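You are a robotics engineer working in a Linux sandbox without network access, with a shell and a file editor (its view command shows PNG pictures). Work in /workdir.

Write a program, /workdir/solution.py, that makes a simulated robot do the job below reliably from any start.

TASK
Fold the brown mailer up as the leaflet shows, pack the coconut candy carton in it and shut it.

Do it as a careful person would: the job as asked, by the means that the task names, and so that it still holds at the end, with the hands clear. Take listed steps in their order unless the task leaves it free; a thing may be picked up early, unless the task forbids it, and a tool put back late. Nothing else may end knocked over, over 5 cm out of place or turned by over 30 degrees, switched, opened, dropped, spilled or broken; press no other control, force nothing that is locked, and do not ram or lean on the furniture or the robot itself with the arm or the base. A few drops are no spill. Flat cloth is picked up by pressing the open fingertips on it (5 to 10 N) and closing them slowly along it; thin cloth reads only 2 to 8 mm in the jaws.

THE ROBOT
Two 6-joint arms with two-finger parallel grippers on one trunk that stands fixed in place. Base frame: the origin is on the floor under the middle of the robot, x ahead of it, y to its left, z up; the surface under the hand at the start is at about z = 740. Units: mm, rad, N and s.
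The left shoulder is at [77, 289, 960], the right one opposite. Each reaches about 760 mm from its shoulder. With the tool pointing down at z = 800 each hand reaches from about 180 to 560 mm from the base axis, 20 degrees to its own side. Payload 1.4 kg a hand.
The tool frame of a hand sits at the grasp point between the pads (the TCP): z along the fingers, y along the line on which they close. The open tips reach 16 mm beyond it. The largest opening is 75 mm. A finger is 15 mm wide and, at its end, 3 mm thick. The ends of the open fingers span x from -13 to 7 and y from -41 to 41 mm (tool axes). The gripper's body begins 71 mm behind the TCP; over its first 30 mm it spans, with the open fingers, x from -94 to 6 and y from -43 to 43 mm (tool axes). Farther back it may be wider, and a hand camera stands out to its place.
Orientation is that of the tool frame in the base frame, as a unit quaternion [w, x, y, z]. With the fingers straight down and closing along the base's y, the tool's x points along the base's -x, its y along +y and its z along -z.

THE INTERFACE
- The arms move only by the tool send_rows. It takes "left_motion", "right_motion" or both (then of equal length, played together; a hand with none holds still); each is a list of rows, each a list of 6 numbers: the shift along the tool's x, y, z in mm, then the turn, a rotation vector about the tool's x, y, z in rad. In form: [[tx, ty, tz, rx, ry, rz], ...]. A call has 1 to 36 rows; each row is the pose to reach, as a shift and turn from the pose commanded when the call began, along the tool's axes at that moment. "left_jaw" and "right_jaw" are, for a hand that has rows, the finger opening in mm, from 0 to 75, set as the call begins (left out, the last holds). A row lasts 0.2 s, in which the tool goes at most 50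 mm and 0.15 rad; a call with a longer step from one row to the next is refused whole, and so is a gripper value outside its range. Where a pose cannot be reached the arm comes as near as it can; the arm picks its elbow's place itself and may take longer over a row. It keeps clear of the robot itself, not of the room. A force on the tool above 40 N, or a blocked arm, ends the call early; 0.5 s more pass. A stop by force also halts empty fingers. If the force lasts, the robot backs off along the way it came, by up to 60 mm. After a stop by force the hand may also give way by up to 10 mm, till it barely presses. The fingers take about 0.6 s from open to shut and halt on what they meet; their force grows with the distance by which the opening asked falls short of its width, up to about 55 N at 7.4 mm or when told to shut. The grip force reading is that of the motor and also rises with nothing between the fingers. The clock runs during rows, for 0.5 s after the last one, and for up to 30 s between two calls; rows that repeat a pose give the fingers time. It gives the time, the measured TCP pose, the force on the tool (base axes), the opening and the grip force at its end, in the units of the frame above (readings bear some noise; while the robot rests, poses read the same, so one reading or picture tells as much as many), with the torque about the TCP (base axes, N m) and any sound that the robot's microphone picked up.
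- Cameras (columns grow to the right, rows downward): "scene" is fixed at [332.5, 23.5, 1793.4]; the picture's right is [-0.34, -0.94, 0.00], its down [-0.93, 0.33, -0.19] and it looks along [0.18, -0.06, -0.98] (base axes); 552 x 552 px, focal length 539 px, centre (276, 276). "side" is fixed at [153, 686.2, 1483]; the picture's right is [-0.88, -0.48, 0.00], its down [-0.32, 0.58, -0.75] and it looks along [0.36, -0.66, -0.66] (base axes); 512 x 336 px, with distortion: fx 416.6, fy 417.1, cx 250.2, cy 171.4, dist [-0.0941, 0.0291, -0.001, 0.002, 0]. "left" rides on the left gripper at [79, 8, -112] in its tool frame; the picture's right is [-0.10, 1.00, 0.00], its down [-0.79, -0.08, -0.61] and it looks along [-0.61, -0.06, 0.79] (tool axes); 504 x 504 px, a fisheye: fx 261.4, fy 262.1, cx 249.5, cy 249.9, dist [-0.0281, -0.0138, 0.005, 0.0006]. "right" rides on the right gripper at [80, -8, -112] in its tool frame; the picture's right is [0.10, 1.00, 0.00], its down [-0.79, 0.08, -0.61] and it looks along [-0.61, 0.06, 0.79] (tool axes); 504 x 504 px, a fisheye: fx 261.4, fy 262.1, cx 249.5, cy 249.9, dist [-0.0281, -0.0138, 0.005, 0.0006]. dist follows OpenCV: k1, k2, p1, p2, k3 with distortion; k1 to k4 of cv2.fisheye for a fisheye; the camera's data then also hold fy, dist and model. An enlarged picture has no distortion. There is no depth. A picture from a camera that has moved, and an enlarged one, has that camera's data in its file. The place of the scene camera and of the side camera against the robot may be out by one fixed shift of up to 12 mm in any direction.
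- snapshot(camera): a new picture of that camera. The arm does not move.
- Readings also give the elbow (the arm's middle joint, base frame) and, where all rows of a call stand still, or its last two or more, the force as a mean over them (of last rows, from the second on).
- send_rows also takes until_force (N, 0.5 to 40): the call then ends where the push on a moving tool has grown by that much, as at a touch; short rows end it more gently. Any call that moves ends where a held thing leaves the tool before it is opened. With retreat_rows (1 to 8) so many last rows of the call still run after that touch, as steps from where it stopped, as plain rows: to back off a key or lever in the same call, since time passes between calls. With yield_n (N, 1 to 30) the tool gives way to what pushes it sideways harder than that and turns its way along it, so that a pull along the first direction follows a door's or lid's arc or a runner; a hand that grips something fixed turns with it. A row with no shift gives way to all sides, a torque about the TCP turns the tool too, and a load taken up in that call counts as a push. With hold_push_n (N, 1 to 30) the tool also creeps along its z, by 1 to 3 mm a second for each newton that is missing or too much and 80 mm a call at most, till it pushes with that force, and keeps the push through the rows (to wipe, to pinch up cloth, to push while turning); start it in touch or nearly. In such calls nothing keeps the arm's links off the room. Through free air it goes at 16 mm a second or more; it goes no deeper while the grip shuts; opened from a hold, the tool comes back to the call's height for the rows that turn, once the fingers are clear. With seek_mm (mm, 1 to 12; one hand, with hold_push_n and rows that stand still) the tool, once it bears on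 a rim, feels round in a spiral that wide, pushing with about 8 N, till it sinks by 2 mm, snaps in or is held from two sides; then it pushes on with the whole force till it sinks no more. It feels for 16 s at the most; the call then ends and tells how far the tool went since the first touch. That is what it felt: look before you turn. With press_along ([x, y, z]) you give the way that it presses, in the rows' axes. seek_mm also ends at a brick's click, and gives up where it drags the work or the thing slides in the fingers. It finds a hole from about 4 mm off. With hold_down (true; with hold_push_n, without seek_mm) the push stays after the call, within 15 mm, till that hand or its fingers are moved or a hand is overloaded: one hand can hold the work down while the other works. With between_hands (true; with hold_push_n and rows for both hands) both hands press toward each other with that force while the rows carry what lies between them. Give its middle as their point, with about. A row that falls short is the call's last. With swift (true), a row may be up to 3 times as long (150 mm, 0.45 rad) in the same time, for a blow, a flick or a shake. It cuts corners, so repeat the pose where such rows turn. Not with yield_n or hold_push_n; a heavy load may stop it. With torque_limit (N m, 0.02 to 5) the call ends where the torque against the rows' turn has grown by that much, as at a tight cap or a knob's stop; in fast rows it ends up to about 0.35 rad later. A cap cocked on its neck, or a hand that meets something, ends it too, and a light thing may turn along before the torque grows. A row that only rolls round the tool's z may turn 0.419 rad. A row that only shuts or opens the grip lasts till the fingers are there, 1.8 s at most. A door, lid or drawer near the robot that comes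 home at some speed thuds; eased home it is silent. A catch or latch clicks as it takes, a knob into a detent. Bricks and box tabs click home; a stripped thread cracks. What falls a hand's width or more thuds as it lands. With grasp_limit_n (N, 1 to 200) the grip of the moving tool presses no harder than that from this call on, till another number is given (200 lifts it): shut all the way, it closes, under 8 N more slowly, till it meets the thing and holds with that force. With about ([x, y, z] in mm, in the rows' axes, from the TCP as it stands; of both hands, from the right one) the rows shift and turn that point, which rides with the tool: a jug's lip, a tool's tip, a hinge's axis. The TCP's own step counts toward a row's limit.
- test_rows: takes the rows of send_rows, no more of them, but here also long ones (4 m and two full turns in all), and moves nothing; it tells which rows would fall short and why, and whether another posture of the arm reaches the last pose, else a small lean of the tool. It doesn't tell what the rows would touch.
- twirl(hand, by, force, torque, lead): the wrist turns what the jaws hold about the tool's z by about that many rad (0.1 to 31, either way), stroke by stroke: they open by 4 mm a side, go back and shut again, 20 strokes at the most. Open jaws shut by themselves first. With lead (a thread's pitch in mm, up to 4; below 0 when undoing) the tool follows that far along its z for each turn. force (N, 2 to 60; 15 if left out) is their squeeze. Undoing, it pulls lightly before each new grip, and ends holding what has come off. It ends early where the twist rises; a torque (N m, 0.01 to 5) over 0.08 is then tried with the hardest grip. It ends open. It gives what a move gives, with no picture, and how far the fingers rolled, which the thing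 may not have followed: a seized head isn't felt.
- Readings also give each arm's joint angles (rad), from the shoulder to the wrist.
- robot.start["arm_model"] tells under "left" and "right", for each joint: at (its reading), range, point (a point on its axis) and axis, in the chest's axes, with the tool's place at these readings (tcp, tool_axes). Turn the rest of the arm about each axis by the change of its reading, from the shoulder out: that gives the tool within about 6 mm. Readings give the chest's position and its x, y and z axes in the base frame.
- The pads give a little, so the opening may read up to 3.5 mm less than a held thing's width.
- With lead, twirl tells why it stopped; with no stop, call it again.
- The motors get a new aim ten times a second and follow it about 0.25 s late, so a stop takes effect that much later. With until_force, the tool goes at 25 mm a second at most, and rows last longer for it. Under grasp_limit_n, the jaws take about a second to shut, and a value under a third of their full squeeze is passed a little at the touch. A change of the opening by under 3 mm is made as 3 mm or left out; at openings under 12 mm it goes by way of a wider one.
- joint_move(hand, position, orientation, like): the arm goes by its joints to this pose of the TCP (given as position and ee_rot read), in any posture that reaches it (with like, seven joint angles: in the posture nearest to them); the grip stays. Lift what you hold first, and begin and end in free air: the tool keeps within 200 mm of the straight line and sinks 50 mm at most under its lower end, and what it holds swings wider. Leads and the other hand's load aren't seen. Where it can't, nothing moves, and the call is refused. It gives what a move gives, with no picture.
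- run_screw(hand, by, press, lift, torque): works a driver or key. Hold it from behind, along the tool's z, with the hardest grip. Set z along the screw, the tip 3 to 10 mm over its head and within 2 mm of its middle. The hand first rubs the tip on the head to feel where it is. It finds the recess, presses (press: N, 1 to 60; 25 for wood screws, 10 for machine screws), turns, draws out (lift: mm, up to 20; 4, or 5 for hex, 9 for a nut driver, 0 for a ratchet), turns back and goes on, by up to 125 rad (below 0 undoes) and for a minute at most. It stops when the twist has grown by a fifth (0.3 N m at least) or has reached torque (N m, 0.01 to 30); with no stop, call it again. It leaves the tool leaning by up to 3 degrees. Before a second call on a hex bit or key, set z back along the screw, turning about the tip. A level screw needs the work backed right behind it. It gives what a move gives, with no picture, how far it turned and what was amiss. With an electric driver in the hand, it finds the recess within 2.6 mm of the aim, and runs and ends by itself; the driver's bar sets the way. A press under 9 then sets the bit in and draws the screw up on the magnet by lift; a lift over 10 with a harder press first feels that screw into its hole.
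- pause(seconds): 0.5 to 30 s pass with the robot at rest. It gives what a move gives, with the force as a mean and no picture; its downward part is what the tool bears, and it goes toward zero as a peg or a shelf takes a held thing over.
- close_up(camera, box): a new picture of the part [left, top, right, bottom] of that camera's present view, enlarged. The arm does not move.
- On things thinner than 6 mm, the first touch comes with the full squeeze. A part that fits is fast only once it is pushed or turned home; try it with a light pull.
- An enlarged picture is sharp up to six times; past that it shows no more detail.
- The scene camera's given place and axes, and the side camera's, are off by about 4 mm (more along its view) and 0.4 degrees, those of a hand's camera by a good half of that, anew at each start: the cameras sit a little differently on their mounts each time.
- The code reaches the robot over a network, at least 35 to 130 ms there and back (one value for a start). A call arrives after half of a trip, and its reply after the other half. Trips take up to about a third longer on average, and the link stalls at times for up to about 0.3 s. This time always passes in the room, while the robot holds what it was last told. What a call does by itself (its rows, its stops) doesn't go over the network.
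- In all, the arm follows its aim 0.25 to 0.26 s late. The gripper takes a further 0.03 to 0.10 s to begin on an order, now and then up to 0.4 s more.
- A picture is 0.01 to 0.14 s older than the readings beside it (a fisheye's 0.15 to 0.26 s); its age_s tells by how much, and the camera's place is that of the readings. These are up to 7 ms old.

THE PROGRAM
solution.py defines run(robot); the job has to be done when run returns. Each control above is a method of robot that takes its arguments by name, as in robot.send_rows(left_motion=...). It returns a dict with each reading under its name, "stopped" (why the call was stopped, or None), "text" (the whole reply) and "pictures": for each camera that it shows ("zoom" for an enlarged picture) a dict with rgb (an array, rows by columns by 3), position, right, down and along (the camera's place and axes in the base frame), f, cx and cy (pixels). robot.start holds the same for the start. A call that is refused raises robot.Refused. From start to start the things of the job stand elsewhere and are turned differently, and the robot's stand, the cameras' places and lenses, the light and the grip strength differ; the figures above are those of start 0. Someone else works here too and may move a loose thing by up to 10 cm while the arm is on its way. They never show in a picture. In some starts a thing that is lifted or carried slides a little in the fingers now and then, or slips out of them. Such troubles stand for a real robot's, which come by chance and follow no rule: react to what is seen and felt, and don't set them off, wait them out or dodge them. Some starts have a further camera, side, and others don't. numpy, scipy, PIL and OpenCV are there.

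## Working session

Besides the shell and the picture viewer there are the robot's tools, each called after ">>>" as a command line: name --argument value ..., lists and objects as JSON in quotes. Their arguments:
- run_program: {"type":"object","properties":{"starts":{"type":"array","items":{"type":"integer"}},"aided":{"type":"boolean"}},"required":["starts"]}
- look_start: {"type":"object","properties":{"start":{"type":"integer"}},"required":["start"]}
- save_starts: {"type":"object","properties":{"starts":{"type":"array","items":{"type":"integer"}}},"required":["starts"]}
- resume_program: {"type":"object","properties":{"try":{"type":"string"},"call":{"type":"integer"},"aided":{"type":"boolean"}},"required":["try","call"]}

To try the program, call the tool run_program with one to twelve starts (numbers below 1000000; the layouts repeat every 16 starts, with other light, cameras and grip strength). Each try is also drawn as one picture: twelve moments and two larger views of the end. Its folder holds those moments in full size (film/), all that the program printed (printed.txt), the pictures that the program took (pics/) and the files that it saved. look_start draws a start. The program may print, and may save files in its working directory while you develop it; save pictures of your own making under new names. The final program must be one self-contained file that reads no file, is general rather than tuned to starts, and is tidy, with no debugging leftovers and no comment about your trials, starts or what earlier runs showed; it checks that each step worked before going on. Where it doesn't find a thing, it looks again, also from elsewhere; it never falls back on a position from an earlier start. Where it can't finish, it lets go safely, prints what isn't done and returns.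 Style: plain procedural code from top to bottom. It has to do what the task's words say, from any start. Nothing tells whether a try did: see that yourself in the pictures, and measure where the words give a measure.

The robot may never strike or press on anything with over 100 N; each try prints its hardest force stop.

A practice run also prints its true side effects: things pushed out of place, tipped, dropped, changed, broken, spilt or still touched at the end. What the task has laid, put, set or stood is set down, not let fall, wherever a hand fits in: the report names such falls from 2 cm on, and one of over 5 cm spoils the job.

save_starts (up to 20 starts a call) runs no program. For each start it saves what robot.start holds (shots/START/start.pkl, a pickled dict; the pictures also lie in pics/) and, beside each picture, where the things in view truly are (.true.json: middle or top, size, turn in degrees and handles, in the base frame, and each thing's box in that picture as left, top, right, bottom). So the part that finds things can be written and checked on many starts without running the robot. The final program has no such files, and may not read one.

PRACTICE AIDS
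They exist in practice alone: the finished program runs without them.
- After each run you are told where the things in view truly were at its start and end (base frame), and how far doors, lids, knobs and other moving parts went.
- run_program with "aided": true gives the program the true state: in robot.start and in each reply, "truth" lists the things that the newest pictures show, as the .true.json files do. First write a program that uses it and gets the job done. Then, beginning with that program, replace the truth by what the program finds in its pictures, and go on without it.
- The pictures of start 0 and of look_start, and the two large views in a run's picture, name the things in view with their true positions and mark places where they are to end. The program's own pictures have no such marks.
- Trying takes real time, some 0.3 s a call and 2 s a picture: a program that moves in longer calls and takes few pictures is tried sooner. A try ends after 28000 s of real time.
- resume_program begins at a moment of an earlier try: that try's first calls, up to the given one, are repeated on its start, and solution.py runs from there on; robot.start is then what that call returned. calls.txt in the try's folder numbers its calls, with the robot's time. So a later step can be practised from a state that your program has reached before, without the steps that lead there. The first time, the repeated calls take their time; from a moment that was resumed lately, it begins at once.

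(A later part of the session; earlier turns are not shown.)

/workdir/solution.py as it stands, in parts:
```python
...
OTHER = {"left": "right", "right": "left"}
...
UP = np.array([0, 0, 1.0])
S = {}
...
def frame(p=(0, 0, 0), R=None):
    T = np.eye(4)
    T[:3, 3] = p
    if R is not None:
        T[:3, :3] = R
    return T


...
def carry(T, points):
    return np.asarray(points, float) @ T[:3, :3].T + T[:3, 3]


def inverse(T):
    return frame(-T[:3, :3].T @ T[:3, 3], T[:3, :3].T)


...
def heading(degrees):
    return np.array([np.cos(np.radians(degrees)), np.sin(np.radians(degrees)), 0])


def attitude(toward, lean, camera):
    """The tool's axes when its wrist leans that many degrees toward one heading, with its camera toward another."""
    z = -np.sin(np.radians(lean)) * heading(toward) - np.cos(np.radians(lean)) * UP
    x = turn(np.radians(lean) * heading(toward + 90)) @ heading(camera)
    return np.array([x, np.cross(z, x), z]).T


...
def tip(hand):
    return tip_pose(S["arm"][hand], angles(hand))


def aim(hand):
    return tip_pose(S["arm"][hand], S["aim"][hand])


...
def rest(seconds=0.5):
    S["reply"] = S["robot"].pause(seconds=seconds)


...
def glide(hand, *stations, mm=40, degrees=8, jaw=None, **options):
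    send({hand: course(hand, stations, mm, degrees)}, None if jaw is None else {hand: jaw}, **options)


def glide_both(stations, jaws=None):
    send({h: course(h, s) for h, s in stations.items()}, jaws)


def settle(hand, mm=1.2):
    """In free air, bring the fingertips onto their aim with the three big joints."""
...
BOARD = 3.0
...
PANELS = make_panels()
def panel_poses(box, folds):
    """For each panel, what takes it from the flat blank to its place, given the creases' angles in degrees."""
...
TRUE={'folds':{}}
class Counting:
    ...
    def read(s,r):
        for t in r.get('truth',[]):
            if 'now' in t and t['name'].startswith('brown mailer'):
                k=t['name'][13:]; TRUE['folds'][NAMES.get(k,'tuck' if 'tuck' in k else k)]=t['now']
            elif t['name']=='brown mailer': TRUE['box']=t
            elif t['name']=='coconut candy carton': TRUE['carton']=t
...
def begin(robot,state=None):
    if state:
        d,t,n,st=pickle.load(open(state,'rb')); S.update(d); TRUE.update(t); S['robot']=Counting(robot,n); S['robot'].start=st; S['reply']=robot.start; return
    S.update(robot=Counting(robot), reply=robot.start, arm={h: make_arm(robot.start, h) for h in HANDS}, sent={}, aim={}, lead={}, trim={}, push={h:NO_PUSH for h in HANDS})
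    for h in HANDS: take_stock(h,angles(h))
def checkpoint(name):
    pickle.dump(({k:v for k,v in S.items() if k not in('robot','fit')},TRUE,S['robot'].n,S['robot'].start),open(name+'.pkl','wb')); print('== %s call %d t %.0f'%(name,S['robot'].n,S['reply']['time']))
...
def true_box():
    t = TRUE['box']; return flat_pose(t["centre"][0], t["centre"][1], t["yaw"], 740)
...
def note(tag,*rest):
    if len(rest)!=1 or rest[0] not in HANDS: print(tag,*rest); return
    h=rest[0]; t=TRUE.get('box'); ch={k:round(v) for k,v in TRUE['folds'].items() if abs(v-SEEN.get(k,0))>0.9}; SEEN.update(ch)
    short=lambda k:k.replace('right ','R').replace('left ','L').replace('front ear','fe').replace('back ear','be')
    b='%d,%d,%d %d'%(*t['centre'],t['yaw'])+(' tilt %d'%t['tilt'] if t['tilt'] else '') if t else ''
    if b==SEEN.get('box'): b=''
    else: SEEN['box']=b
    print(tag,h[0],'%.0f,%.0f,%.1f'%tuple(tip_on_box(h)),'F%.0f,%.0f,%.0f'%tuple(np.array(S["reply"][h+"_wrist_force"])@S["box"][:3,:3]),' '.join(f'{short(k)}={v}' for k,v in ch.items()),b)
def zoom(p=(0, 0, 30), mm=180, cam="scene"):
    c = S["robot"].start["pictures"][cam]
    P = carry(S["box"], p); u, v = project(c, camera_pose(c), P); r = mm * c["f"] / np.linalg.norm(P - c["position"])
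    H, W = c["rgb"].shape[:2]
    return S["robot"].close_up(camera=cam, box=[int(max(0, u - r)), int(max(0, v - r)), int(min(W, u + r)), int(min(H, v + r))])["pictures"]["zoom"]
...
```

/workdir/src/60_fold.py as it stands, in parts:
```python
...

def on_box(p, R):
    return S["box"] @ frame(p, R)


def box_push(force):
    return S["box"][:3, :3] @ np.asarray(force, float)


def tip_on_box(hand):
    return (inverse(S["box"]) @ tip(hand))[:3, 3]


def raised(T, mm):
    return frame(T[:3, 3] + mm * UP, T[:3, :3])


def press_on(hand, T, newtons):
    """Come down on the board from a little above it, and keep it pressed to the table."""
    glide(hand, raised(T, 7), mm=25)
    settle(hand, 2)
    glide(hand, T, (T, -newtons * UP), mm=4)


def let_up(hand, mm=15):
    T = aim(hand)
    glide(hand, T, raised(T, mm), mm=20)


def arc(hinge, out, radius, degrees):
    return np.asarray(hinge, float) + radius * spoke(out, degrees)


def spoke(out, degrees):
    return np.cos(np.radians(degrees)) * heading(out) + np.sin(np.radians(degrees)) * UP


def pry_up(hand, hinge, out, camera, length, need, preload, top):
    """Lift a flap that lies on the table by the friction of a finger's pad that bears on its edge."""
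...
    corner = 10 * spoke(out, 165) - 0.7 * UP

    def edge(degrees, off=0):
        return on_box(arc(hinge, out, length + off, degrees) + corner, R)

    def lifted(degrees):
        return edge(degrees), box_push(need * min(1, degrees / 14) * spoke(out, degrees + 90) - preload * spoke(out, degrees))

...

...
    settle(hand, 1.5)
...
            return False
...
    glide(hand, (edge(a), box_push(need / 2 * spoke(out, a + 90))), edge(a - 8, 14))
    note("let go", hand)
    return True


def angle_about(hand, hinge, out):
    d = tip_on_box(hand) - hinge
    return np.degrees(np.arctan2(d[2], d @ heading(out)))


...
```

View /workdir/v/leaf.png

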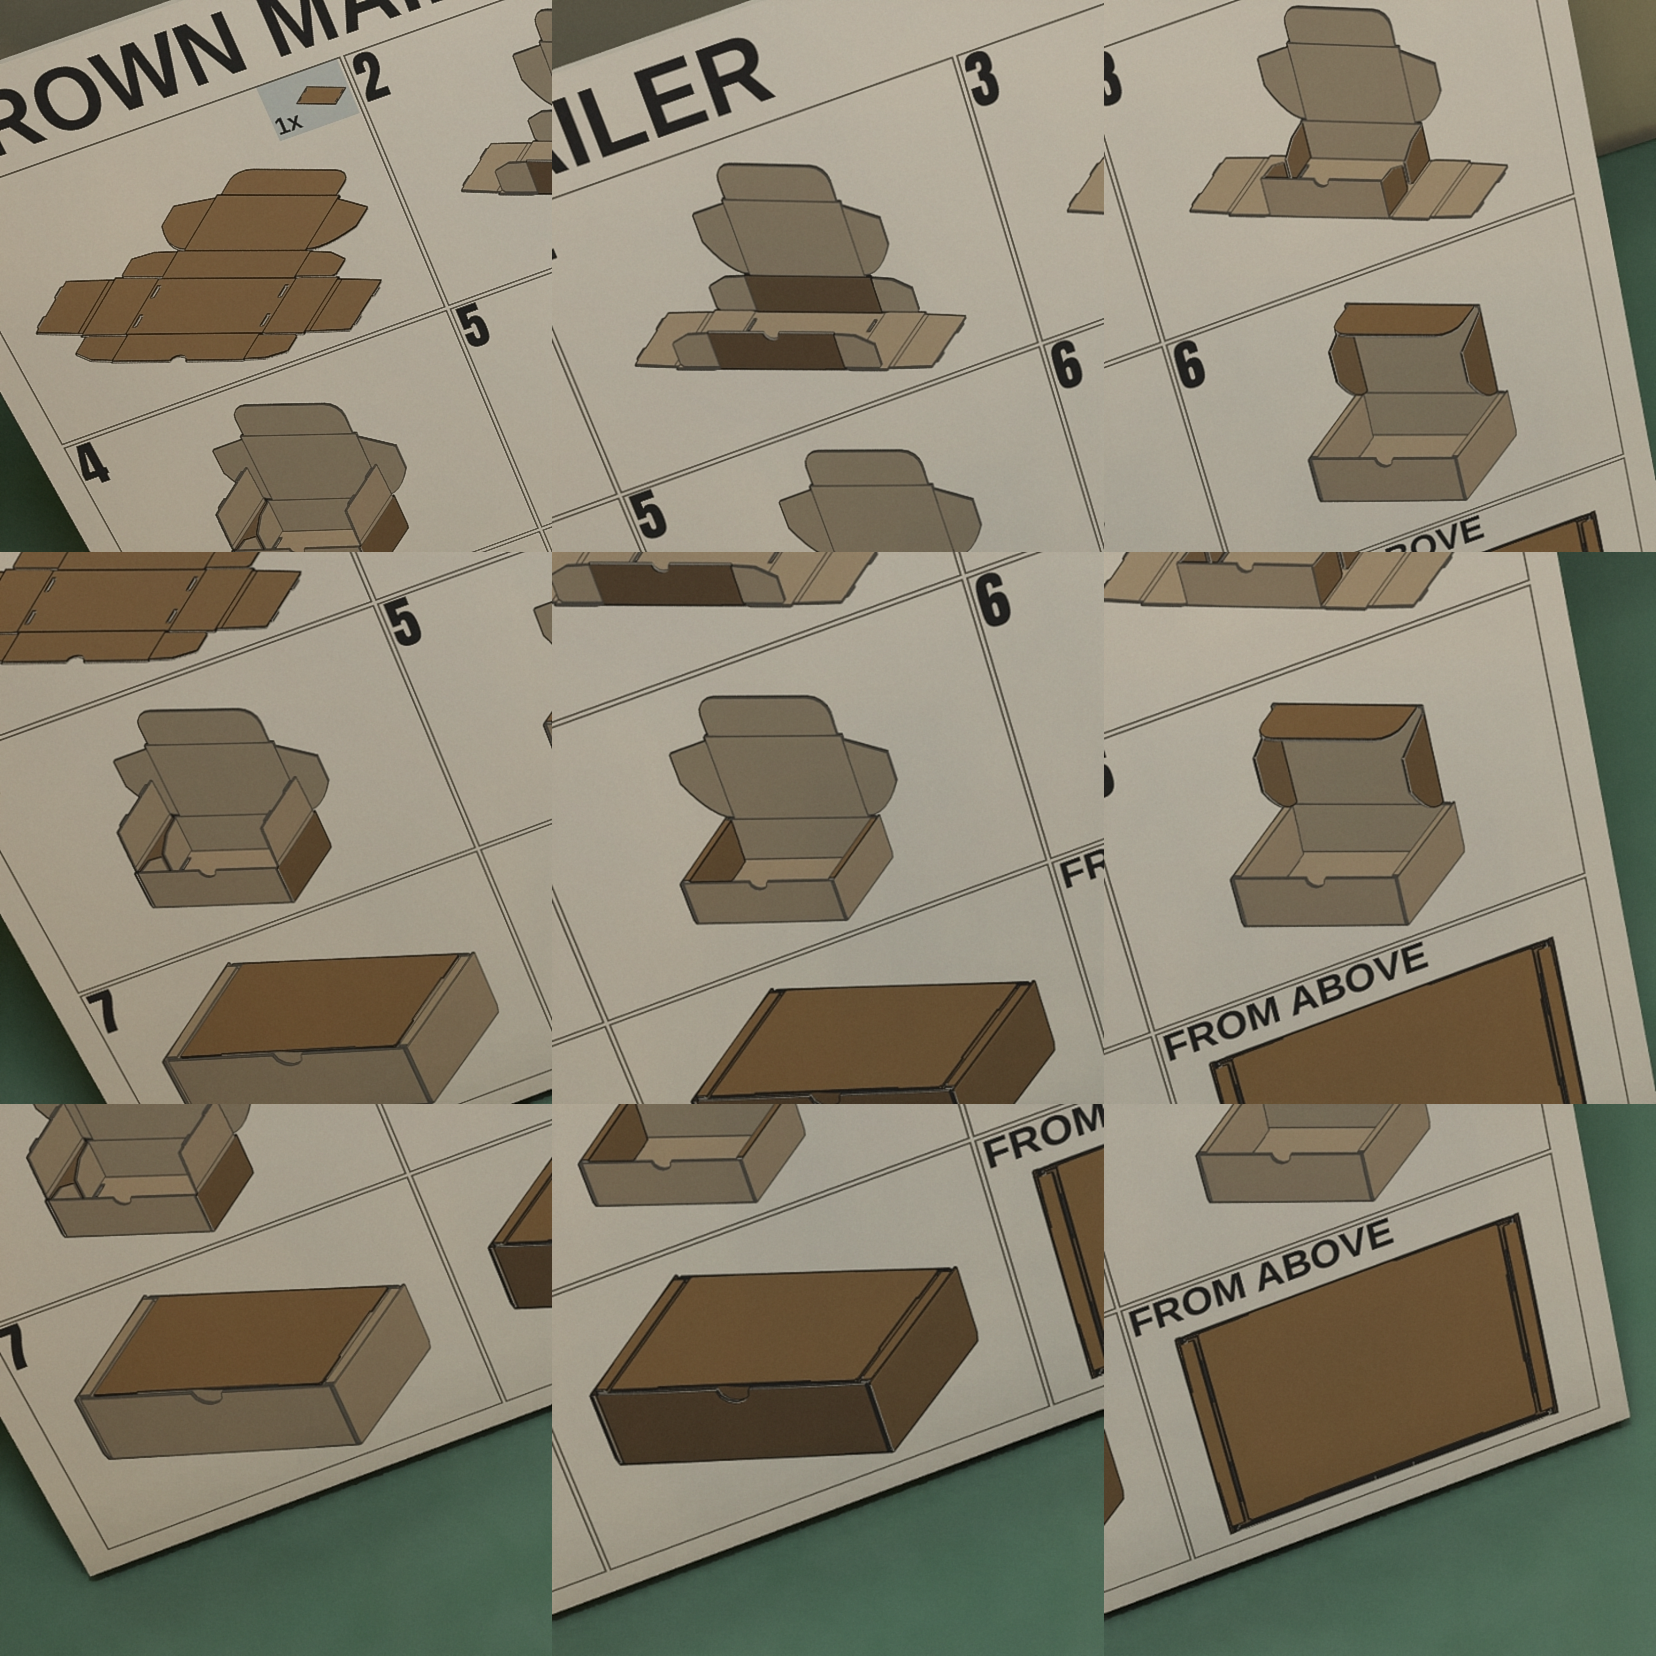

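View /workdir/start0/pics/000_scene.png

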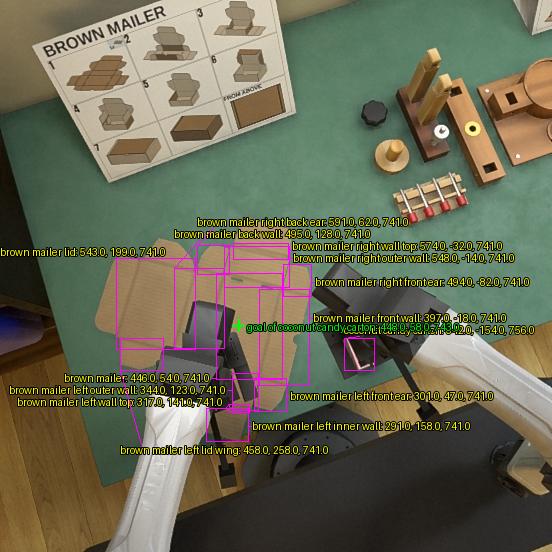

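```bash
cd /workdir; python - <<'E'
import re
s=open('src/60_fold.py').read()
a=s.index('def pry_up'); b=s.index('def angle_about')
s=s[:a]+'''def pry_up(hand, hinge, out, camera, length, need, preload, top):
    """Lift a flap that lies on the table by the friction of a finger's pad that bears on its edge."""
    R, down = attitude(out, 15, camera), -4 * UP
    corner = 10 * spoke(out, 165) - 0.7 * UP

    def edge(degrees, off=0):
        return on_box(arc(hinge, out, length + off, degrees) + corner, R)

    def lifted(degrees):
        return edge(degrees), box_push(need * min(1, degrees / 14) * spoke(out, degrees + 90) - preload * spoke(out, degrees))

    def radius():
        return np.hypot(*((tip_on_box(hand) - corner - hinge) @ np.array([heading(out), UP]).T))

    glide(hand, raised(edge(0, 9), 15), raised(edge(0, 7), 5), jaw=20)
    settle(hand, 1.5)
    glide(hand, edge(0, 7), (edge(0, 7), down), (edge(0), down - box_push(3 * heading(out))),
          (edge(0), down - box_push((preload + 2) * heading(out))), mm=4)
    note("at the edge %.1f" % (radius() - length), hand)
    touch, step = radius(), np.degrees(3 / length)
    for part in [[0, step, 2 * step]] + np.array_split(np.arange(4 * step, top, min(2.5 * step, 4)), 3):
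        glide(hand, *[lifted(a) for a in part])
        note("pried %.0f r %.1f" % (part[-1], radius() - touch), hand)
        if radius() < touch - 7 - 0.001 * length * part[-1]:
            let_up(hand)
            return False
    a = angle_about(hand, hinge + corner, out)
    glide(hand, (edge(a), box_push(need / 2 * spoke(out, a + 90))), edge(a - 8, 14))
    note("let go", hand)
    return True


'''+s[b:]
open('src/60_fold.py','w').write(s)
E
cat > exp.py <<'E'
def refresh():
    S['robot'].snapshot(camera='scene'); S['box']=true_box()
def run(robot):
    begin(robot,'/workdir/runs/017_start11/placed.pkl')
    H=frame((0,18,4),attitude(-90,40,180))
    glide_both({'left':[on_box((0,285,50),attitude(90,15,180))],'right':[raised(S['box']@H,25)]}); press_on('right',S['box']@H,16); note('hold','right')
    hinge=np.array([0,59,1.5])
    for k in range(3):
        refresh()
        if pry_up('left',hinge,90,180,222.3,1.4,4.5,45): break
    refresh(); note('after','left'); zoom(cam='side',mm=250)
    checkpoint('pried')
E
cat src/*.py exp.py > solution.py
```

```text
(no output)
```

>>> resume_program --try "017_start11" --call 27 --aided true

```text
start 11: the program ran to its end; ended at 62 s after 17 calls; force stops 0; side effects: candy box is still touched; picture: runs/019_start11/film.png
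truly, at the start (base frame, mm): brown mailer middle [443.0, 19.0, 741.0], turned -85.0 degrees; coconut candy carton middle [644.0, -161.0, 756.0], turned 1.0 degrees; brown mailer inside top [447.0, 19.0, 743.0], turned -85.0 degrees; brown mailer right front ear middle [367.0, -105.0, 741.0], turned to -0.0 degrees (shut 90.0, open 0.0); brown mailer left front ear middle [346.0, 126.0, 741.0], turned to -0.0 degrees (shut 90.0, open 0.0); brown mailer right wall top middle [456.0, -136.0, 741.0], turned to 0.0 degrees (shut 90.0, open 0.0); brown mailer right inner wall middle [459.0, -167.0, 741.0], turned to 0.0 degrees (shut 90.0, open 0.0); brown mailer left outer wall middle [432.0, 141.0, 741.0], turned to -0.0 degrees (shut 90.0, open 0.0); brown mailer right outer wall middle [454.0, -103.0, 741.0], turned to -0.0 degrees (shut 90.0, open 0.0); brown mailer left wall top middle [429.0, 173.0, 741.0], turned to 0.0 degrees (shut 90.0, open 0.0); brown mailer left inner wall middle [426.0, 204.0, 741.0], turned to 0.0 degrees (shut 90.0, open 0.0); brown mailer front wall middle [355.0, 11.0, 741.0], turned to -0.0 degrees (shut 90.0, open 0.0); brown mailer left back ear middle [519.0, 142.0, 741.0], turned to 0.0 degrees (shut 90.0, open 0.0); brown mailer right back ear middle [539.0, -89.0, 741.0], turned to 0.0 degrees (shut 90.0, open 0.0); brown mailer back wall middle [530.0, 26.0, 741.0], turned to -0.0 degrees (shut 90.0, open 0.0); brown mailer left lid wing middle [608.0, 137.0, 741.0], turned to 0.0 degrees (shut 90.0, open 0.0)
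truly, at the end (base frame, mm): brown mailer middle [440.0, 4.0, 741.0], turned 0.0 degrees; coconut candy carton middle [644.0, -161.0, 756.0], turned 1.0 degrees; brown mailer inside top [440.0, 8.0, 743.0], turned 0.0 degrees; brown mailer back wall middle [440.0, 92.0, 741.0], turned to -0.0 degrees (shut 90.0, open 0.0); brown mailer front wall middle [439.0, -84.0, 742.0], turned to 0.0 degrees (shut 90.0, open 0.0); brown mailer right outer wall middle [562.0, 3.0, 742.0], turned to 0.0 degrees (shut 90.0, open 0.0); brown mailer left outer wall middle [317.0, 5.0, 741.0], turned to -0.3 degrees (shut 90.0, open 0.0); brown mailer right back ear middle [556.0, 90.0, 742.0], turned to 0.1 degrees (shut 90.0, open 0.0); brown mailer left back ear middle [324.0, 91.0, 742.0], turned to 0.0 degrees (shut 90.0, open 0.0); brown mailer right front ear middle [555.0, -84.0, 742.0], turned to 0.0 degrees (shut 90.0, open 0.0); brown mailer left front ear middle [323.0, -82.0, 742.0], turned to 0.0 degrees (shut 90.0, open 0.0); brown mailer tuck flap middle [441.0, 260.0, 759.0], turned to 0.6 degrees (shut 90.0, open 0.0); brown mailer right wall top middle [594.0, 3.0, 742.0], turned to -0.0 degrees (shut 90.0, open 0.0); brown mailer left wall top middle [285.0, 5.0, 741.0], turned to -0.0 degrees (shut 90.0, open 0.0); brown mailer lid middle [441.0, 178.0, 749.0], turned to 7.2 degrees (shut 90.0, open 0.0); brown mailer right inner wall middle [626.0, 2.0, 742.0], turned to -0.0 degrees (shut 90.0, open 0.0)
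truly, parts that move: brown mailer right front ear turns from 90 (shut) to 0 (open) degrees: -0 at the start, -0 to -0 on the way, 0 at the end; brown mailer left front ear turns from 90 (shut) to 0 (open) degrees: -0 at the start, -0 to -0 on the way, 0 at the end; brown mailer right wall top turns from 90 (shut) to 0 (open) degrees: 0 at the start, 0 to 0 on the way, -0 at the end; brown mailer right inner wall turns from 90 (shut) to 0 (open) degrees: 0 at the start, 0 to 0 on the way, -0 at the end; brown mailer left outer wall turns from 90 (shut) to 0 (open) degrees: -0 at the start, -0.3 to -0 on the way, -0.3 at the end; brown mailer right outer wall turns from 90 (shut) to 0 (open) degrees: -0 at the start, -0 to -0 on the way, 0 at the end; brown mailer left wall top turns from 90 (shut) to 0 (open) degrees: 0 at the start, 0 to 0 on the way, -0 at the end; brown mailer left inner wall turns from 90 (shut) to 0 (open) degrees: 0 at the start, 0 to 0 on the way, 0 at the end
hold r 0,16,-1.4 F-2,0,14  440,4,741 0
at the edge -2.0 l 0,270,2.2 F1,7,2  
pried 2 r 0.0 l -1,270,9.9 F2,5,-3 lid=1 
pried 17 r -0.3 l -1,260,67.5 F0,4,-4 back=9 lid=9 tuck=3 
pried 30 r -1.5 l -1,239,113.1 F-1,3,-1 back=15 lid=19 tuck=5 
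pried 44 r -13.6 l -2,190,154.8 F0,0,-3 back=0 lid=7 tuck=1 
let go l -2,231,151.0 F1,1,2  
after l -2,231,151.0 F1,1,2  
== pried call 44 t 62
```

```bash
cd /workdir; python - <<'E'
s=open('src/60_fold.py').read()
a=s.index('def arc(')
s=s[:a]+'''def swung(name, degrees):
    return panel_poses(np.eye(4), {name: degrees})[name]


def about_crease(name, p):
    """The distance of a point in the mailer's frame from a crease of the floor, and its angle over the table."""
    _, (x, y), (u, v), _ = PANELS[name]
    out, up = (p[0] - x) * u + (p[1] - y) * v, p[2] - BOARD / 2
    return np.hypot(out, up), np.degrees(np.arctan2(up, out))


def pry_up(hand, name, spot, out, camera, need, preload, top):
    """Lift a flap that lies on the table by the friction of a finger's pad that bears on its edge."""
    R, down, spot = attitude(out, 15, camera), -4 * UP, np.array([*spot, BOARD / 2])
    corner = -9.7 * heading(out) + 1.9 * UP
    length = about_crease(name, spot)[0]

    def edge(degrees, off=0):
        return on_box(carry(swung(name, degrees), spot + off * heading(out)) + corner, R)

    def lifted(degrees, share=1):
        force = need * min(1, degrees / 17) * UP - preload * heading(out)
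        return edge(degrees), share * box_push(swung(name, degrees)[:3, :3] @ force)

    def where():
        return about_crease(name, tip_on_box(hand) - corner)

    glide(hand, raised(edge(0, 9), 15), raised(edge(0, 7), 5), jaw=20)
    settle(hand, 1.5)
    glide(hand, edge(0, 7), (edge(0, 7), down), (edge(0), down - box_push(3 * heading(out))),
          (edge(0), down - box_push((preload + 2) * heading(out))), mm=4)
    note("at the edge %.1f" % (where()[0] - length), hand)
    touch, step = where()[0], np.degrees(3 / length)
    for part in [[0, step, 2 * step]] + np.array_split(np.arange(4 * step, top, min(2.5 * step, 4)), 3):
        glide(hand, *[lifted(a) for a in part])
        note("pried %.0f r %.1f" % (part[-1], where()[0] - touch), hand)
        if where()[0] < touch - 7 - 0.001 * length * part[-1]:
            let_up(hand)
            return False
    a = where()[1]
    glide(hand, lifted(a - 5, 0.6), lifted(a - 12, 0.4), edge(a - 17, 14))
    note("let go", hand)
    return True


def push_over(hand, name, spot, R, first, last, need):
    """Push a flap round its crease with the fingertips on its outer face, till they stand at the last angle."""
    def station(degrees, force):
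        T = swung(name, degrees)
        return on_box(carry(T, (*spot, -3)), R), box_push(force * T[:3, 2])

    length, behind = about_crease(name, (*spot, -3))
    steps = np.linspace(first, last - 6, max(2, int((last - first) / 6)))
    glide(hand, *[station(a, need * min(1, (a - first) / 17)) for a in steps])
    goal = steps[-1]
    for _ in range(5):
        now = about_crease(name, tip_on_box(hand))[1] - behind
        note("pushed %.1f %.1f" % (now, need), hand)
        if now > last - 1:
            break
        need += 0.14 * np.radians(goal - now) * length
        goal = last
        glide(hand, station(last, need))
    glide(hand, station(last - 8, need / 2), station(last - 17, 0), station(last - 17 - np.degrees(15 / length), 0))
    note("let go", hand)
'''
open('src/60_fold.py','w').write(s)
E
cat > exp.py <<'E'
def refresh():
    S['robot'].snapshot(camera='scene'); S['box']=true_box()
def run(robot):
    begin(robot,'/workdir/runs/017_start11/placed.pkl'); S['edge']=362
    P=on_box((0,30,4),attitude(-120,35,180))
    glide_both({'left':[on_box((-60,235,70),attitude(110,15,200))],'right':[raised(P,25)]}); press_on('right',P,6)
    Q=on_box((52,30,4),attitude(-120,35,180)); glide('right',(Q,box_push((3,0,-6))),mm=10); let_up('right',20); refresh(); note('slid','right'); checkpoint('slid')
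    H=on_box((-25,18,4),attitude(-90,40,180))
    glide('right',raised(H,25)); press_on('right',H,16); note('hold','right')
    for k in range(3):
        refresh()
        if pry_up('left','back',(-98,217.6),110,200,1.8,6,42): break
    refresh(); note('after','left'); zoom(cam='side',mm=250)
    checkpoint('pried')
    f=TRUE['folds']; T=panel_poses(np.eye(4),f)['tuck']; R=attitude(90,50,180)
    first=about_crease('back',carry(T,(0,281,0)))[1]
    if first<3: return
    a=max(first-6,2.5)
    glide('left',raised(aim('left'),30),on_box(carry(swung('back',first+15),(-25,305,0)),R),on_box(carry(swung('back',a),(-25,300,-3)),R),jaw=0); settle('left',2); note('behind','left')
    push_over('left','back',(-25,265),R,a,90,1.4)
    refresh(); note('after','left'); zoom(cam='side',mm=250);checkpoint('scooped')
    first=TRUE['folds']['back']; R=attitude(90,62,180)
    glide('left',on_box(carry(swung('back',first-12),(-25,220,-30)),R),on_box(carry(swung('back',first),(-25,108,-18)),R)); settle('left',2); note('behind','left')
    push_over('left','back',(-25,108),R,first-6,106,6)
    refresh(); note('after','left'); zoom(cam='side',mm=250); checkpoint('back')
E
cat src/*.py exp.py > solution.py
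```

```text
(no output)
```

>>> resume_program --try "017_start11" --call 27 --aided true

```text
start 11: the program ran to its end; ended at 68 s after 24 calls; force stops 0; side effects: candy box is still touched; picture: runs/020_start11/film.png
truly, at the start (base frame, mm): brown mailer middle [443.0, 19.0, 741.0], turned -85.0 degrees; coconut candy carton middle [644.0, -161.0, 756.0], turned 1.0 degrees; brown mailer inside top [447.0, 19.0, 743.0], turned -85.0 degrees; brown mailer right front ear middle [367.0, -105.0, 741.0], turned to -0.0 degrees (shut 90.0, open 0.0); brown mailer left front ear middle [346.0, 126.0, 741.0], turned to -0.0 degrees (shut 90.0, open 0.0); brown mailer right wall top middle [456.0, -136.0, 741.0], turned to 0.0 degrees (shut 90.0, open 0.0); brown mailer right inner wall middle [459.0, -167.0, 741.0], turned to 0.0 degrees (shut 90.0, open 0.0); brown mailer left outer wall middle [432.0, 141.0, 741.0], turned to -0.0 degrees (shut 90.0, open 0.0); brown mailer right outer wall middle [454.0, -103.0, 741.0], turned to -0.0 degrees (shut 90.0, open 0.0); brown mailer left wall top middle [429.0, 173.0, 741.0], turned to 0.0 degrees (shut 90.0, open 0.0); brown mailer left inner wall middle [426.0, 204.0, 741.0], turned to 0.0 degrees (shut 90.0, open 0.0); brown mailer front wall middle [355.0, 11.0, 741.0], turned to -0.0 degrees (shut 90.0, open 0.0); brown mailer left back ear middle [519.0, 142.0, 741.0], turned to 0.0 degrees (shut 90.0, open 0.0); brown mailer right back ear middle [539.0, -89.0, 741.0], turned to 0.0 degrees (shut 90.0, open 0.0); brown mailer back wall middle [530.0, 26.0, 741.0], turned to -0.0 degrees (shut 90.0, open 0.0); brown mailer left lid wing middle [608.0, 137.0, 741.0], turned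 to 0.0 degrees (shut 90.0, open 0.0)
truly, at the end (base frame, mm): brown mailer middle [484.0, 8.0, 741.0], turned 0.0 degrees; coconut candy carton middle [644.0, -161.0, 756.0], turned 1.0 degrees; brown mailer inside top [484.0, 12.0, 743.0], turned 0.0 degrees; brown mailer back wall middle [484.0, 96.0, 742.0], turned to 0.6 degrees (shut 90.0, open 0.0); brown mailer left outer wall middle [361.0, 7.0, 742.0], turned to 0.0 degrees (shut 90.0, open 0.0); brown mailer front wall middle [484.0, -80.0, 742.0], turned to 0.1 degrees (shut 90.0, open 0.0); brown mailer left lid wing middle [380.0, 183.0, 742.0], turned to 1.0 degrees (shut 90.0, open 0.0); brown mailer left back ear middle [368.0, 94.0, 742.0], turned to 0.0 degrees (shut 90.0, open 0.0); brown mailer left wall top middle [329.0, 7.0, 742.0], turned to -0.0 degrees (shut 90.0, open 0.0); brown mailer left front ear middle [368.0, -79.0, 742.0], turned to 0.0 degrees (shut 90.0, open 0.0); brown mailer lid middle [483.0, 182.0, 742.0], turned to -0.8 degrees (shut 90.0, open 0.0); brown mailer right outer wall middle [606.0, 8.0, 742.0], turned to 0.0 degrees (shut 90.0, open 0.0); brown mailer tuck flap middle [483.0, 265.0, 742.0], turned to 0.2 degrees (shut 90.0, open 0.0); brown mailer left inner wall middle [297.0, 7.0, 742.0], turned to -0.0 degrees (shut 90.0, open 0.0); brown mailer right back ear middle [600.0, 95.0, 742.0], turned to 0.0 degrees (shut 90.0, open 0.0); brown mailer right front ear middle [600.0, -79.0, 742.0], turned to 0.0 degrees (shut 90.0, open 0.0)
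truly, parts that move: brown mailer right front ear turns from 90 (shut) to 0 (open) degrees: -0 at the start, -0 to -0 on the way, 0 at the end; brown mailer left front ear turns from 90 (shut) to 0 (open) degrees: -0 at the start, -0 to -0 on the way, 0 at the end; brown mailer right wall top turns from 90 (shut) to 0 (open) degrees: 0 at the start, 0 to 0 on the way, -0 at the end; brown mailer right inner wall turns from 90 (shut) to 0 (open) degrees: 0 at the start, 0 to 0 on the way, -0 at the end; brown mailer left outer wall turns from 90 (shut) to 0 (open) degrees: -0 at the start, -0.3 to -0 on the way, 0 at the end; brown mailer right outer wall turns from 90 (shut) to 0 (open) degrees: -0 at the start, -0 to -0 on the way, 0 at the end; brown mailer left wall top turns from 90 (shut) to 0 (open) degrees: 0 at the start, 0 to 0 on the way, -0 at the end; brown mailer left inner wall turns from 90 (shut) to 0 (open) degrees: 0 at the start, 0 to 0 on the way, -0 at the end
slid r 9,28,26.9 F-0,-0,-3  483,8,741 0
== slid call 34 t 49
hold r -27,17,-0.8 F-4,-2,15  483,9,741 0
at the edge -3.6 l -94,205,1.5 F-6,6,3  484,8,741 0
pried 2 r 0.7 l -94,205,7.2 F-2,4,-4 back=1 
pried 15 r -0.0 l -95,200,42.8 F-3,4,-4 back=9 Lwing=4 lid=7 
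pried 29 r -9.8 l -83,171,84.1 F1,1,-2 back=1 Lwing=1 lid=-1 
pried 40 r -9.9 l -81,152,106.2 F1,2,-3  
let go l -100,197,87.1 F4,-1,0  
after l -101,198,87.1 F4,-1,0  
== pried call 51 t 67
```

```bash
cd /workdir; cat > exp.py <<'E'
def refresh():
    S['robot'].snapshot(camera='scene'); S['box']=true_box()
def run(robot):
    begin(robot,'/workdir/runs/020_start11/slid.pkl')
    H=on_box((-45,-10,4),attitude(130,25,200))
    glide('right',on_box((0,-60,60),attitude(-100,25,180)),on_box((-45,-135,40),attitude(-90,15,180)))
    glide('left',raised(H,25)); press_on('left',H,22); note('hold','left')
    hand,name,out='right','front',-90
    for P,t,gap in ((7,15,20),(11,15,20),(11,5,30),(11,30,20),(11,10,0)):
        refresh(); print('--',P,t,gap)
        R=attitude(out,t,180); tr=np.radians(t); spot=np.array([-45,-116,1.5]); down=-4*UP
        fw=-np.cos(tr)*heading(out)+np.sin(tr)*UP
        corner=(gap/2*fw+(3*np.sin(tr)-1.5)*UP) if gap else (-3*fw+(6*np.sin(tr)-1.5)*UP)
        edge=lambda a,o=0: on_box(carry(swung(name,a),spot+o*heading(out))+corner,R)
        lifted=lambda a:(edge(a),box_push(swung(name,a)[:3,:3]@(5*min(1,a/17)*UP-P*heading(out))))
        glide(hand,raised(edge(0,9),15),raised(edge(0,7),5),jaw=gap); settle(hand,1.5)
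        glide(hand,edge(0,7),(edge(0,7),down),(edge(0),down-box_push(3*heading(out))),(edge(0),down-box_push(5*heading(out))),mm=4)
        glide_both({hand:[(edge(0),down-box_push((P+2)*heading(out)))],'left':[(H,-22*UP+box_push(P*.7*heading(out)))]}); note(' edge',hand)
        glide(hand,*[lifted(a) for a in (0,3,6,9,12,14)]); note(' up',hand)
        for k in range(3):
            rest(3); note('  wait',hand); S['robot'].snapshot(camera='scene'); print('   %.1f'%TRUE['folds']['front'],end='')
        glide_both({hand:[lifted(7),lifted(0),edge(1),raised(edge(0,9),15)],'left':[(H,-22*UP)]})
E
cat src/*.py exp.py > solution.py
```

```text
(no output)
```

>>> resume_program --try "020_start11" --call 34 --aided true

```text
start 11: the program ran to its end; ended at 165 s after 78 calls; force stops 0; side effects: candy box is still touched; picture: runs/021_start11/film.png
truly, at the start (base frame, mm): brown mailer middle [443.0, 19.0, 741.0], turned -85.0 degrees; coconut candy carton middle [644.0, -161.0, 756.0], turned 1.0 degrees; brown mailer inside top [447.0, 19.0, 743.0], turned -85.0 degrees; brown mailer right front ear middle [367.0, -105.0, 741.0], turned to -0.0 degrees (shut 90.0, open 0.0); brown mailer left front ear middle [346.0, 126.0, 741.0], turned to -0.0 degrees (shut 90.0, open 0.0); brown mailer right wall top middle [456.0, -136.0, 741.0], turned to 0.0 degrees (shut 90.0, open 0.0); brown mailer right inner wall middle [459.0, -167.0, 741.0], turned to 0.0 degrees (shut 90.0, open 0.0); brown mailer left outer wall middle [432.0, 141.0, 741.0], turned to -0.0 degrees (shut 90.0, open 0.0); brown mailer right outer wall middle [454.0, -103.0, 741.0], turned to -0.0 degrees (shut 90.0, open 0.0); brown mailer left wall top middle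 [429.0, 173.0, 741.0], turned to 0.0 degrees (shut 90.0, open 0.0); brown mailer left inner wall middle [426.0, 204.0, 741.0], turned to 0.0 degrees (shut 90.0, open 0.0); brown mailer front wall middle [355.0, 11.0, 741.0], turned to -0.0 degrees (shut 90.0, open 0.0); brown mailer left back ear middle [519.0, 142.0, 741.0], turned to 0.0 degrees (shut 90.0, open 0.0); brown mailer right back ear middle [539.0, -89.0, 741.0], turned to 0.0 degrees (shut 90.0, open 0.0); brown mailer back wall middle [530.0, 26.0, 741.0], turned to -0.0 degrees (shut 90.0, open 0.0); brown mailer left lid wing middle [608.0, 137.0, 741.0], turned to 0.0 degrees (shut 90.0, open 0.0)
truly, at the end (base frame, mm): brown mailer middle [483.0, 9.0, 741.0], turned 0.0 degrees; coconut candy carton middle [644.0, -161.0, 756.0], turned 1.0 degrees; brown mailer inside top [483.0, 13.0, 743.0], turned 0.0 degrees; brown mailer front wall middle [484.0, -78.0, 747.0], turned to 10.7 degrees (shut 90.0, open 0.0); brown mailer left outer wall middle [361.0, 9.0, 742.0], turned to 0.0 degrees (shut 90.0, open 0.0); brown mailer left front ear middle [368.0, -77.0, 747.0], turned to 0.0 degrees (shut 90.0, open 0.0); brown mailer back wall middle [483.0, 98.0, 741.0], turned to 0.0 degrees (shut 90.0, open 0.0); brown mailer left wall top middle [329.0, 9.0, 742.0], turned to -0.0 degrees (shut 90.0, open 0.0); brown mailer left back ear middle [367.0, 96.0, 742.0], turned to 0.0 degrees (shut 90.0, open 0.0); brown mailer left inner wall middle [297.0, 9.0, 742.0], turned to -0.0 degrees (shut 90.0, open 0.0); brown mailer right front ear middle [600.0, -77.0, 747.0], turned to 0.0 degrees (shut 90.0, open 0.0); brown mailer right outer wall middle [606.0, 10.0, 742.0], turned to 0.0 degrees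 (shut 90.0, open 0.0); brown mailer lid middle [483.0, 184.0, 741.0], turned to -0.0 degrees (shut 90.0, open 0.0); brown mailer left lid wing middle [380.0, 185.0, 742.0], turned to 0.0 degrees (shut 90.0, open 0.0); brown mailer right back ear middle [599.0, 96.0, 742.0], turned to 0.0 degrees (shut 90.0, open 0.0); brown mailer right wall top middle [638.0, 10.0, 742.0], turned to 0.0 degrees (shut 90.0, open 0.0)
truly, parts that move: brown mailer right front ear turns from 90 (shut) to 0 (open) degrees: -0 at the start, -0 to -0 on the way, 0 at the end; brown mailer left front ear turns from 90 (shut) to 0 (open) degrees: -0 at the start, -0 to -0 on the way, 0 at the end; brown mailer right wall top turns from 90 (shut) to 0 (open) degrees: 0 at the start, 0 to 0 on the way, 0 at the end; brown mailer right inner wall turns from 90 (shut) to 0 (open) degrees: 0 at the start, 0 to 0 on the way, -0 at the end; brown mailer left outer wall turns from 90 (shut) to 0 (open) degrees: -0 at the start, -0.3 to -0 on the way, 0 at the end; brown mailer right outer wall turns from 90 (shut) to 0 (open) degrees: -0 at the start, -0 to -0 on the way, 0 at the end; brown mailer left wall top turns from 90 (shut) to 0 (open) degrees: 0 at the start, 0 to 0 on the way, -0 at the end; brown mailer left inner wall turns from 90 (shut) to 0 (open) degrees: 0 at the start, 0 to 0 on the way, -0 at the end
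hold l -49,-2,-5.5 F0,-1,21  483,8,741 0
-- 7 15 20
 edge r -46,-101,2.1 F-4,-8,3  483,9,741 0
 up r -45,-99,16.3 F-1,-6,-5 front=12 
  wait r -42,-64,40.8 F-0,0,-2 front=0 
   0.0  wait r -42,-64,40.8 F1,0,-2  483,8,741 0
   0.0  wait r -41,-64,41.9 F1,-0,-2  
   0.0-- 11 15 20
 edge r -50,-99,3.0 F-5,-13,6  483,9,741 0
 up r -49,-99,15.1 F-1,-10,-6 front=11 
  wait r -48,-98,16.8 F-0,-10,-4  
   11.5  wait r -49,-98,17.3 F1,-10,-5 front=12 
   12.4  wait r -49,-97,18.1 F1,-10,-5 front=13 
   13.1-- 11 5 30
 edge r -47,-94,1.5 F-7,-16,4 front=0 
 up r -46,-92,16.6 F2,-11,-5 front=14 
  wait r -46,-93,17.6 F2,-10,-5  
   14.8  wait r -45,-92,18.9 F2,-11,-5 front=16 
   15.6  wait r -46,-92,19.0 F3,-10,-4  
   16.3-- 11 30 20
 edge r -45,-100,6.3 F-7,-14,5 front=4 
 up r -45,-99,19.9 F1,-10,-5 front=16 
  wait r -45,-98,21.1 F0,-10,-5  
   16.7  wait r -45,-98,21.6 F1,-11,-4 front=17 
   17.4  wait r -45,-98,22.0 F1,-11,-5 front=18 
   18.2-- 11 10 0
 edge r -46,-112,-0.3 F-4,-14,4 front=7 
 up r -45,-109,15.3 F-1,-10,-5 front=20 
  wait r -45,-108,16.2 F-1,-10,-4 front=22 
   21.8  wait r -46,-108,17.3 F-1,-10,-4 front=23 
   23.0  wait r -45,-107,18.6 F-1,-10,-4 front=24 
   24.0
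```

```bash
cd /workdir
python - <<'E'
s=open('src/60_fold.py').read()
a=s.index('def pry_up'); b=s.index('def push_over')
s=s[:a]+'''def pry_up(hand, name, spot, out, camera, need, top):
    """Lift a flap that lies on the table by the friction of a finger's pad that bears on its edge."""
    R, down, spot = attitude(out, 15, camera), -4 * UP, np.array([*spot, BOARD / 2])
    corner = -9.7 * heading(out) + 1.9 * UP
    length = about_crease(name, spot)[0]
    holder, hold, press = OTHER[hand], aim(OTHER[hand]), S["push"][OTHER[hand]]

    def edge(degrees, off=0):
        return on_box(carry(swung(name, degrees), spot + off * heading(out)) + corner, R)

    def lifted(degrees, share=1):
        force = need * min(1, degrees / ELASTIC) * UP - PRELOAD * heading(out)
        return edge(degrees), share * box_push(swung(name, degrees)[:3, :3] @ force)

    def where():
        return about_crease(name, felt(hand) - corner)

    glide(hand, raised(edge(0, 9), 15), raised(edge(0, 7), 5), jaw=20)
    settle(hand, 1.5)
    glide(hand, edge(0, 7), (edge(0, 7), down), (edge(0), down - box_push(3 * heading(out))), mm=4)
    glide_both({hand: [(edge(0), down - box_push((PRELOAD + 1) * heading(out)))],
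                holder: [(hold, press + box_push(0.5 * PRELOAD * heading(out)))]})
    note("at the edge %.1f" % (where()[0] - length), hand)
    touch, step = where()[0], np.degrees(3 / length)
    for part in np.array_split(np.arange(0, top + 1, step), 3):
        glide(hand, *[lifted(a) for a in part])
        note("pried %.0f r %.1f" % (part[-1], where()[0] - touch), hand)
        if where()[0] < touch - 9:
            break
    length, a = where()
    back = [lifted(a - 4, 0.7), lifted(a - 9, 0.4), edge(a - ELASTIC, 0), edge(a - ELASTIC, 14)]
    glide_both({hand: back if length > touch - 9 else [raised(tip(hand), 15)], holder: [(hold, press)]})
    note("let go", hand)


'''+s[b:]
s=s.replace('def raised(','''def felt(hand):
    """Where the fingertips are in the mailer's frame while they push: the links bend more than the motors read."""
    return carry(inverse(S["box"]), tip(hand)[:3, 3] - FLEX * S["push"][hand])


def raised(''').replace('def on_box','ELASTIC = 13\nPRELOAD = 12\nFLEX = 0.42\n\n\ndef on_box',1)
s=s.replace('/ 17','/ ELASTIC').replace('- 17','- ELASTIC - 4').replace('about_crease(name, tip_on_box(hand))','about_crease(name, felt(hand))')
open('src/60_fold.py','w').write(s)
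E
cat > exp.py <<'E'
def refresh():
    S['robot'].snapshot(camera='scene'); S['box']=true_box()
def run(robot):
    begin(robot,'/workdir/runs/017_start11/placed.pkl'); F=TRUE['folds']
    H=on_box((-25,-12,4),attitude(130,15,200))
    glide_both({'right':[on_box((-25,-135,50),attitude(-90,15,180))],'left':[raised(H,25)]})
    press_on('left',H,22); note('hold','left'); refresh()
    pry_up('right','front',(-25,-116),-90,180,5,42)
    RL=attitude(90,60,180); RR=attitude(-90,15,180)
    glide('left',H,raised(H,50),on_box((-25,310,70),RL),on_box((-25,310,22),RL)); refresh(); note('clear','left')
    a=F['front']; spot=lambda a,z: on_box(carry(swung('front',a),(-25,-101,z)),RR)
    glide('right',raised(aim('right'),25),spot(a,20),jaw=0); settle('right',2)
    glide('right',*[spot(b,4) for b in np.linspace(a,0,4)],(spot(0,4),-5*UP),mm=8); note('seesaw','right')
    glide('left',on_box((-25,258,20),RL)); settle('left',2); zoom(cam='side',mm=300)
    H=on_box((-25,18,4),attitude(-90,40,180))
    glide('right',*[spot(b,4) for b in np.linspace(0,a,4)],spot(a,30),mm=10);  note('down','right'); zoom(cam='side',mm=300)
    glide('right',raised(H,35)); press_on('right',H,10); refresh(); note('hold','right'); checkpoint('under')
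    push_over('left','back',(-25,258),RL,6,108,1.4)
    refresh(); note('after','left'); zoom(cam='side',mm=300);checkpoint('back')
    H=on_box((-25,-12,4),attitude(130,0,200)); RR=attitude(-90,50,180)
    glide('right',aim('right'),raised(aim('right'),40),on_box((-25,-140,60),RR),on_box((-25,-130,8),RR))
    glide('left',on_box((-25,110,260),H[:3,:3]),on_box((-25,-12,260),H[:3,:3]),raised(H,25)); press_on('left',H,18); refresh(); note('hold','left')
    a=F['front']; glide('right',on_box(carry(swung('front',a-12),(-25,-107,-3)),RR)); settle('right',2); note('behind','right')
    push_over('right','front',(-25,-107),RR,a-12,101,5.8)
    refresh(); note('after','right'); zoom(cam='side',mm=300);checkpoint('front')
E
cat src/*.py exp.py > solution.py
```

```text
(no output)
```

>>> resume_program --try "017_start11" --call 27 --aided true

```text
start 11: the program crashed; ended at 55 s after 12 calls; force stops 0; side effects: candy box is still touched; candy box front is still touched; picture: runs/022_start11/film.png
truly, at the start (base frame, mm): brown mailer middle [443.0, 19.0, 741.0], turned -85.0 degrees; coconut candy carton middle [644.0, -161.0, 756.0], turned 1.0 degrees; brown mailer inside top [447.0, 19.0, 743.0], turned -85.0 degrees; brown mailer right front ear middle [367.0, -105.0, 741.0], turned to -0.0 degrees (shut 90.0, open 0.0); brown mailer left front ear middle [346.0, 126.0, 741.0], turned to -0.0 degrees (shut 90.0, open 0.0); brown mailer right wall top middle [456.0, -136.0, 741.0], turned to 0.0 degrees (shut 90.0, open 0.0); brown mailer right inner wall middle [459.0, -167.0, 741.0], turned to 0.0 degrees (shut 90.0, open 0.0); brown mailer left outer wall middle [432.0, 141.0, 741.0], turned to -0.0 degrees (shut 90.0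, open 0.0); brown mailer right outer wall middle [454.0, -103.0, 741.0], turned to -0.0 degrees (shut 90.0, open 0.0); brown mailer left wall top middle [429.0, 173.0, 741.0], turned to 0.0 degrees (shut 90.0, open 0.0); brown mailer left inner wall middle [426.0, 204.0, 741.0], turned to 0.0 degrees (shut 90.0, open 0.0); brown mailer front wall middle [355.0, 11.0, 741.0], turned to -0.0 degrees (shut 90.0, open 0.0); brown mailer left back ear middle [519.0, 142.0, 741.0], turned to 0.0 degrees (shut 90.0, open 0.0); brown mailer right back ear middle [539.0, -89.0, 741.0], turned to 0.0 degrees (shut 90.0, open 0.0); brown mailer back wall middle [530.0, 26.0, 741.0], turned to -0.0 degrees (shut 90.0, open 0.0); brown mailer left lid wing middle [608.0, 137.0, 741.0], turned to 0.0 degrees (shut 90.0, open 0.0)
truly, at the end (base frame, mm): brown mailer middle [440.0, 4.0, 741.0], turned 0.0 degrees; coconut candy carton middle [644.0, -161.0, 756.0], turned 1.0 degrees; brown mailer inside top [440.0, 8.0, 743.0], turned 0.0 degrees; brown mailer front wall middle [439.0, -84.0, 746.0], turned to 9.4 degrees (shut 90.0, open 0.0); brown mailer left outer wall middle [317.0, 5.0, 741.0], turned to -0.3 degrees (shut 90.0, open 0.0); brown mailer back wall middle [440.0, 92.0, 742.0], turned to 0.0 degrees (shut 90.0, open 0.0); brown mailer left front ear middle [323.0, -82.0, 746.0], turned to 0.0 degrees (shut 90.0, open 0.0); brown mailer left wall top middle [285.0, 5.0, 741.0], turned to -0.0 degrees (shut 90.0, open 0.0); brown mailer left back ear middle [324.0, 91.0, 742.0], turned to 0.0 degrees (shut 90.0, open 0.0); brown mailer right front ear middle [555.0, -83.0, 746.0], turned to 0.0 degrees (shut 90.0, open 0.0); brown mailer left inner wall middle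 [253.0, 5.0, 741.0], turned to -0.0 degrees (shut 90.0, open 0.0); brown mailer right outer wall middle [562.0, 3.0, 742.0], turned to 0.0 degrees (shut 90.0, open 0.0); brown mailer right back ear middle [556.0, 90.0, 742.0], turned to 0.1 degrees (shut 90.0, open 0.0); brown mailer lid middle [441.0, 178.0, 742.0], turned to -0.0 degrees (shut 90.0, open 0.0); brown mailer right wall top middle [594.0, 3.0, 742.0], turned to -0.0 degrees (shut 90.0, open 0.0); brown mailer left lid wing middle [337.0, 180.0, 742.0], turned to 0.0 degrees (shut 90.0, open 0.0)
truly, parts that move: brown mailer right front ear turns from 90 (shut) to 0 (open) degrees: -0 at the start, -0 to -0 on the way, 0 at the end; brown mailer left front ear turns from 90 (shut) to 0 (open) degrees: -0 at the start, -0 to -0 on the way, 0 at the end; brown mailer right wall top turns from 90 (shut) to 0 (open) degrees: 0 at the start, 0 to 0 on the way, -0 at the end; brown mailer right inner wall turns from 90 (shut) to 0 (open) degrees: 0 at the start, 0 to 0 on the way, -0 at the end; brown mailer left outer wall turns from 90 (shut) to 0 (open) degrees: -0 at the start, -0.3 to -0 on the way, -0.3 at the end; brown mailer right outer wall turns from 90 (shut) to 0 (open) degrees: -0 at the start, -0 to -0 on the way, 0 at the end; brown mailer left wall top turns from 90 (shut) to 0 (open) degrees: 0 at the start, 0 to 0 on the way, -0 at the end; brown mailer left inner wall turns from 90 (shut) to 0 (open) degrees: 0 at the start, 0 to 0 on the way, -0 at the end
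hold l -33,-5,-3.1 F-1,1,21  440,4,741 0
at the edge -0.8 r -23,-100,3.0 F-7,-14,6  
Traceback (most recent call last):
  File "solution.py", line 711, in run
    pry_up('right','front',(-25,-116),-90,180,5,42)
    ~~~~~~^^^^^^^^^^^^^^^^^^^^^^^^^^^^^^^^^^^^^^^^^
  File "solution.py", line 622, in pry_up
    glide(hand, *[lifted(a) for a in part])
    ~~~~~^^^^^^^^^^^^^^^^^^^^^^^^^^^^^^^^^^
  File "solution.py", line 275, in glide
    send({hand: course(hand, stations, mm, degrees)}, None if jaw is None else {hand: jaw}, **options)
    ~~~~^^^^^^^^^^^^^^^^^^^^^^^^^^^^^^^^^^^^^^^^^^^^^^^^^^^^^^^^^^^^^^^^^^^^^^^^^^^^^^^^^^^^^^^^^^^^^^
  File "solution.py", line 233, in send
    raise Failed("a move ended early: " + (S["reply"]["stopped"] or S["reply"]["text"].split("out of reach")[1][:150]))
<run_path>.Failed: a move ended early: , approached as far as the arm can: row 5 (row 5: the arm would meet the other arm; short by 4.0 mm and 0.0 rad)
right joints allow a turn about the t
```

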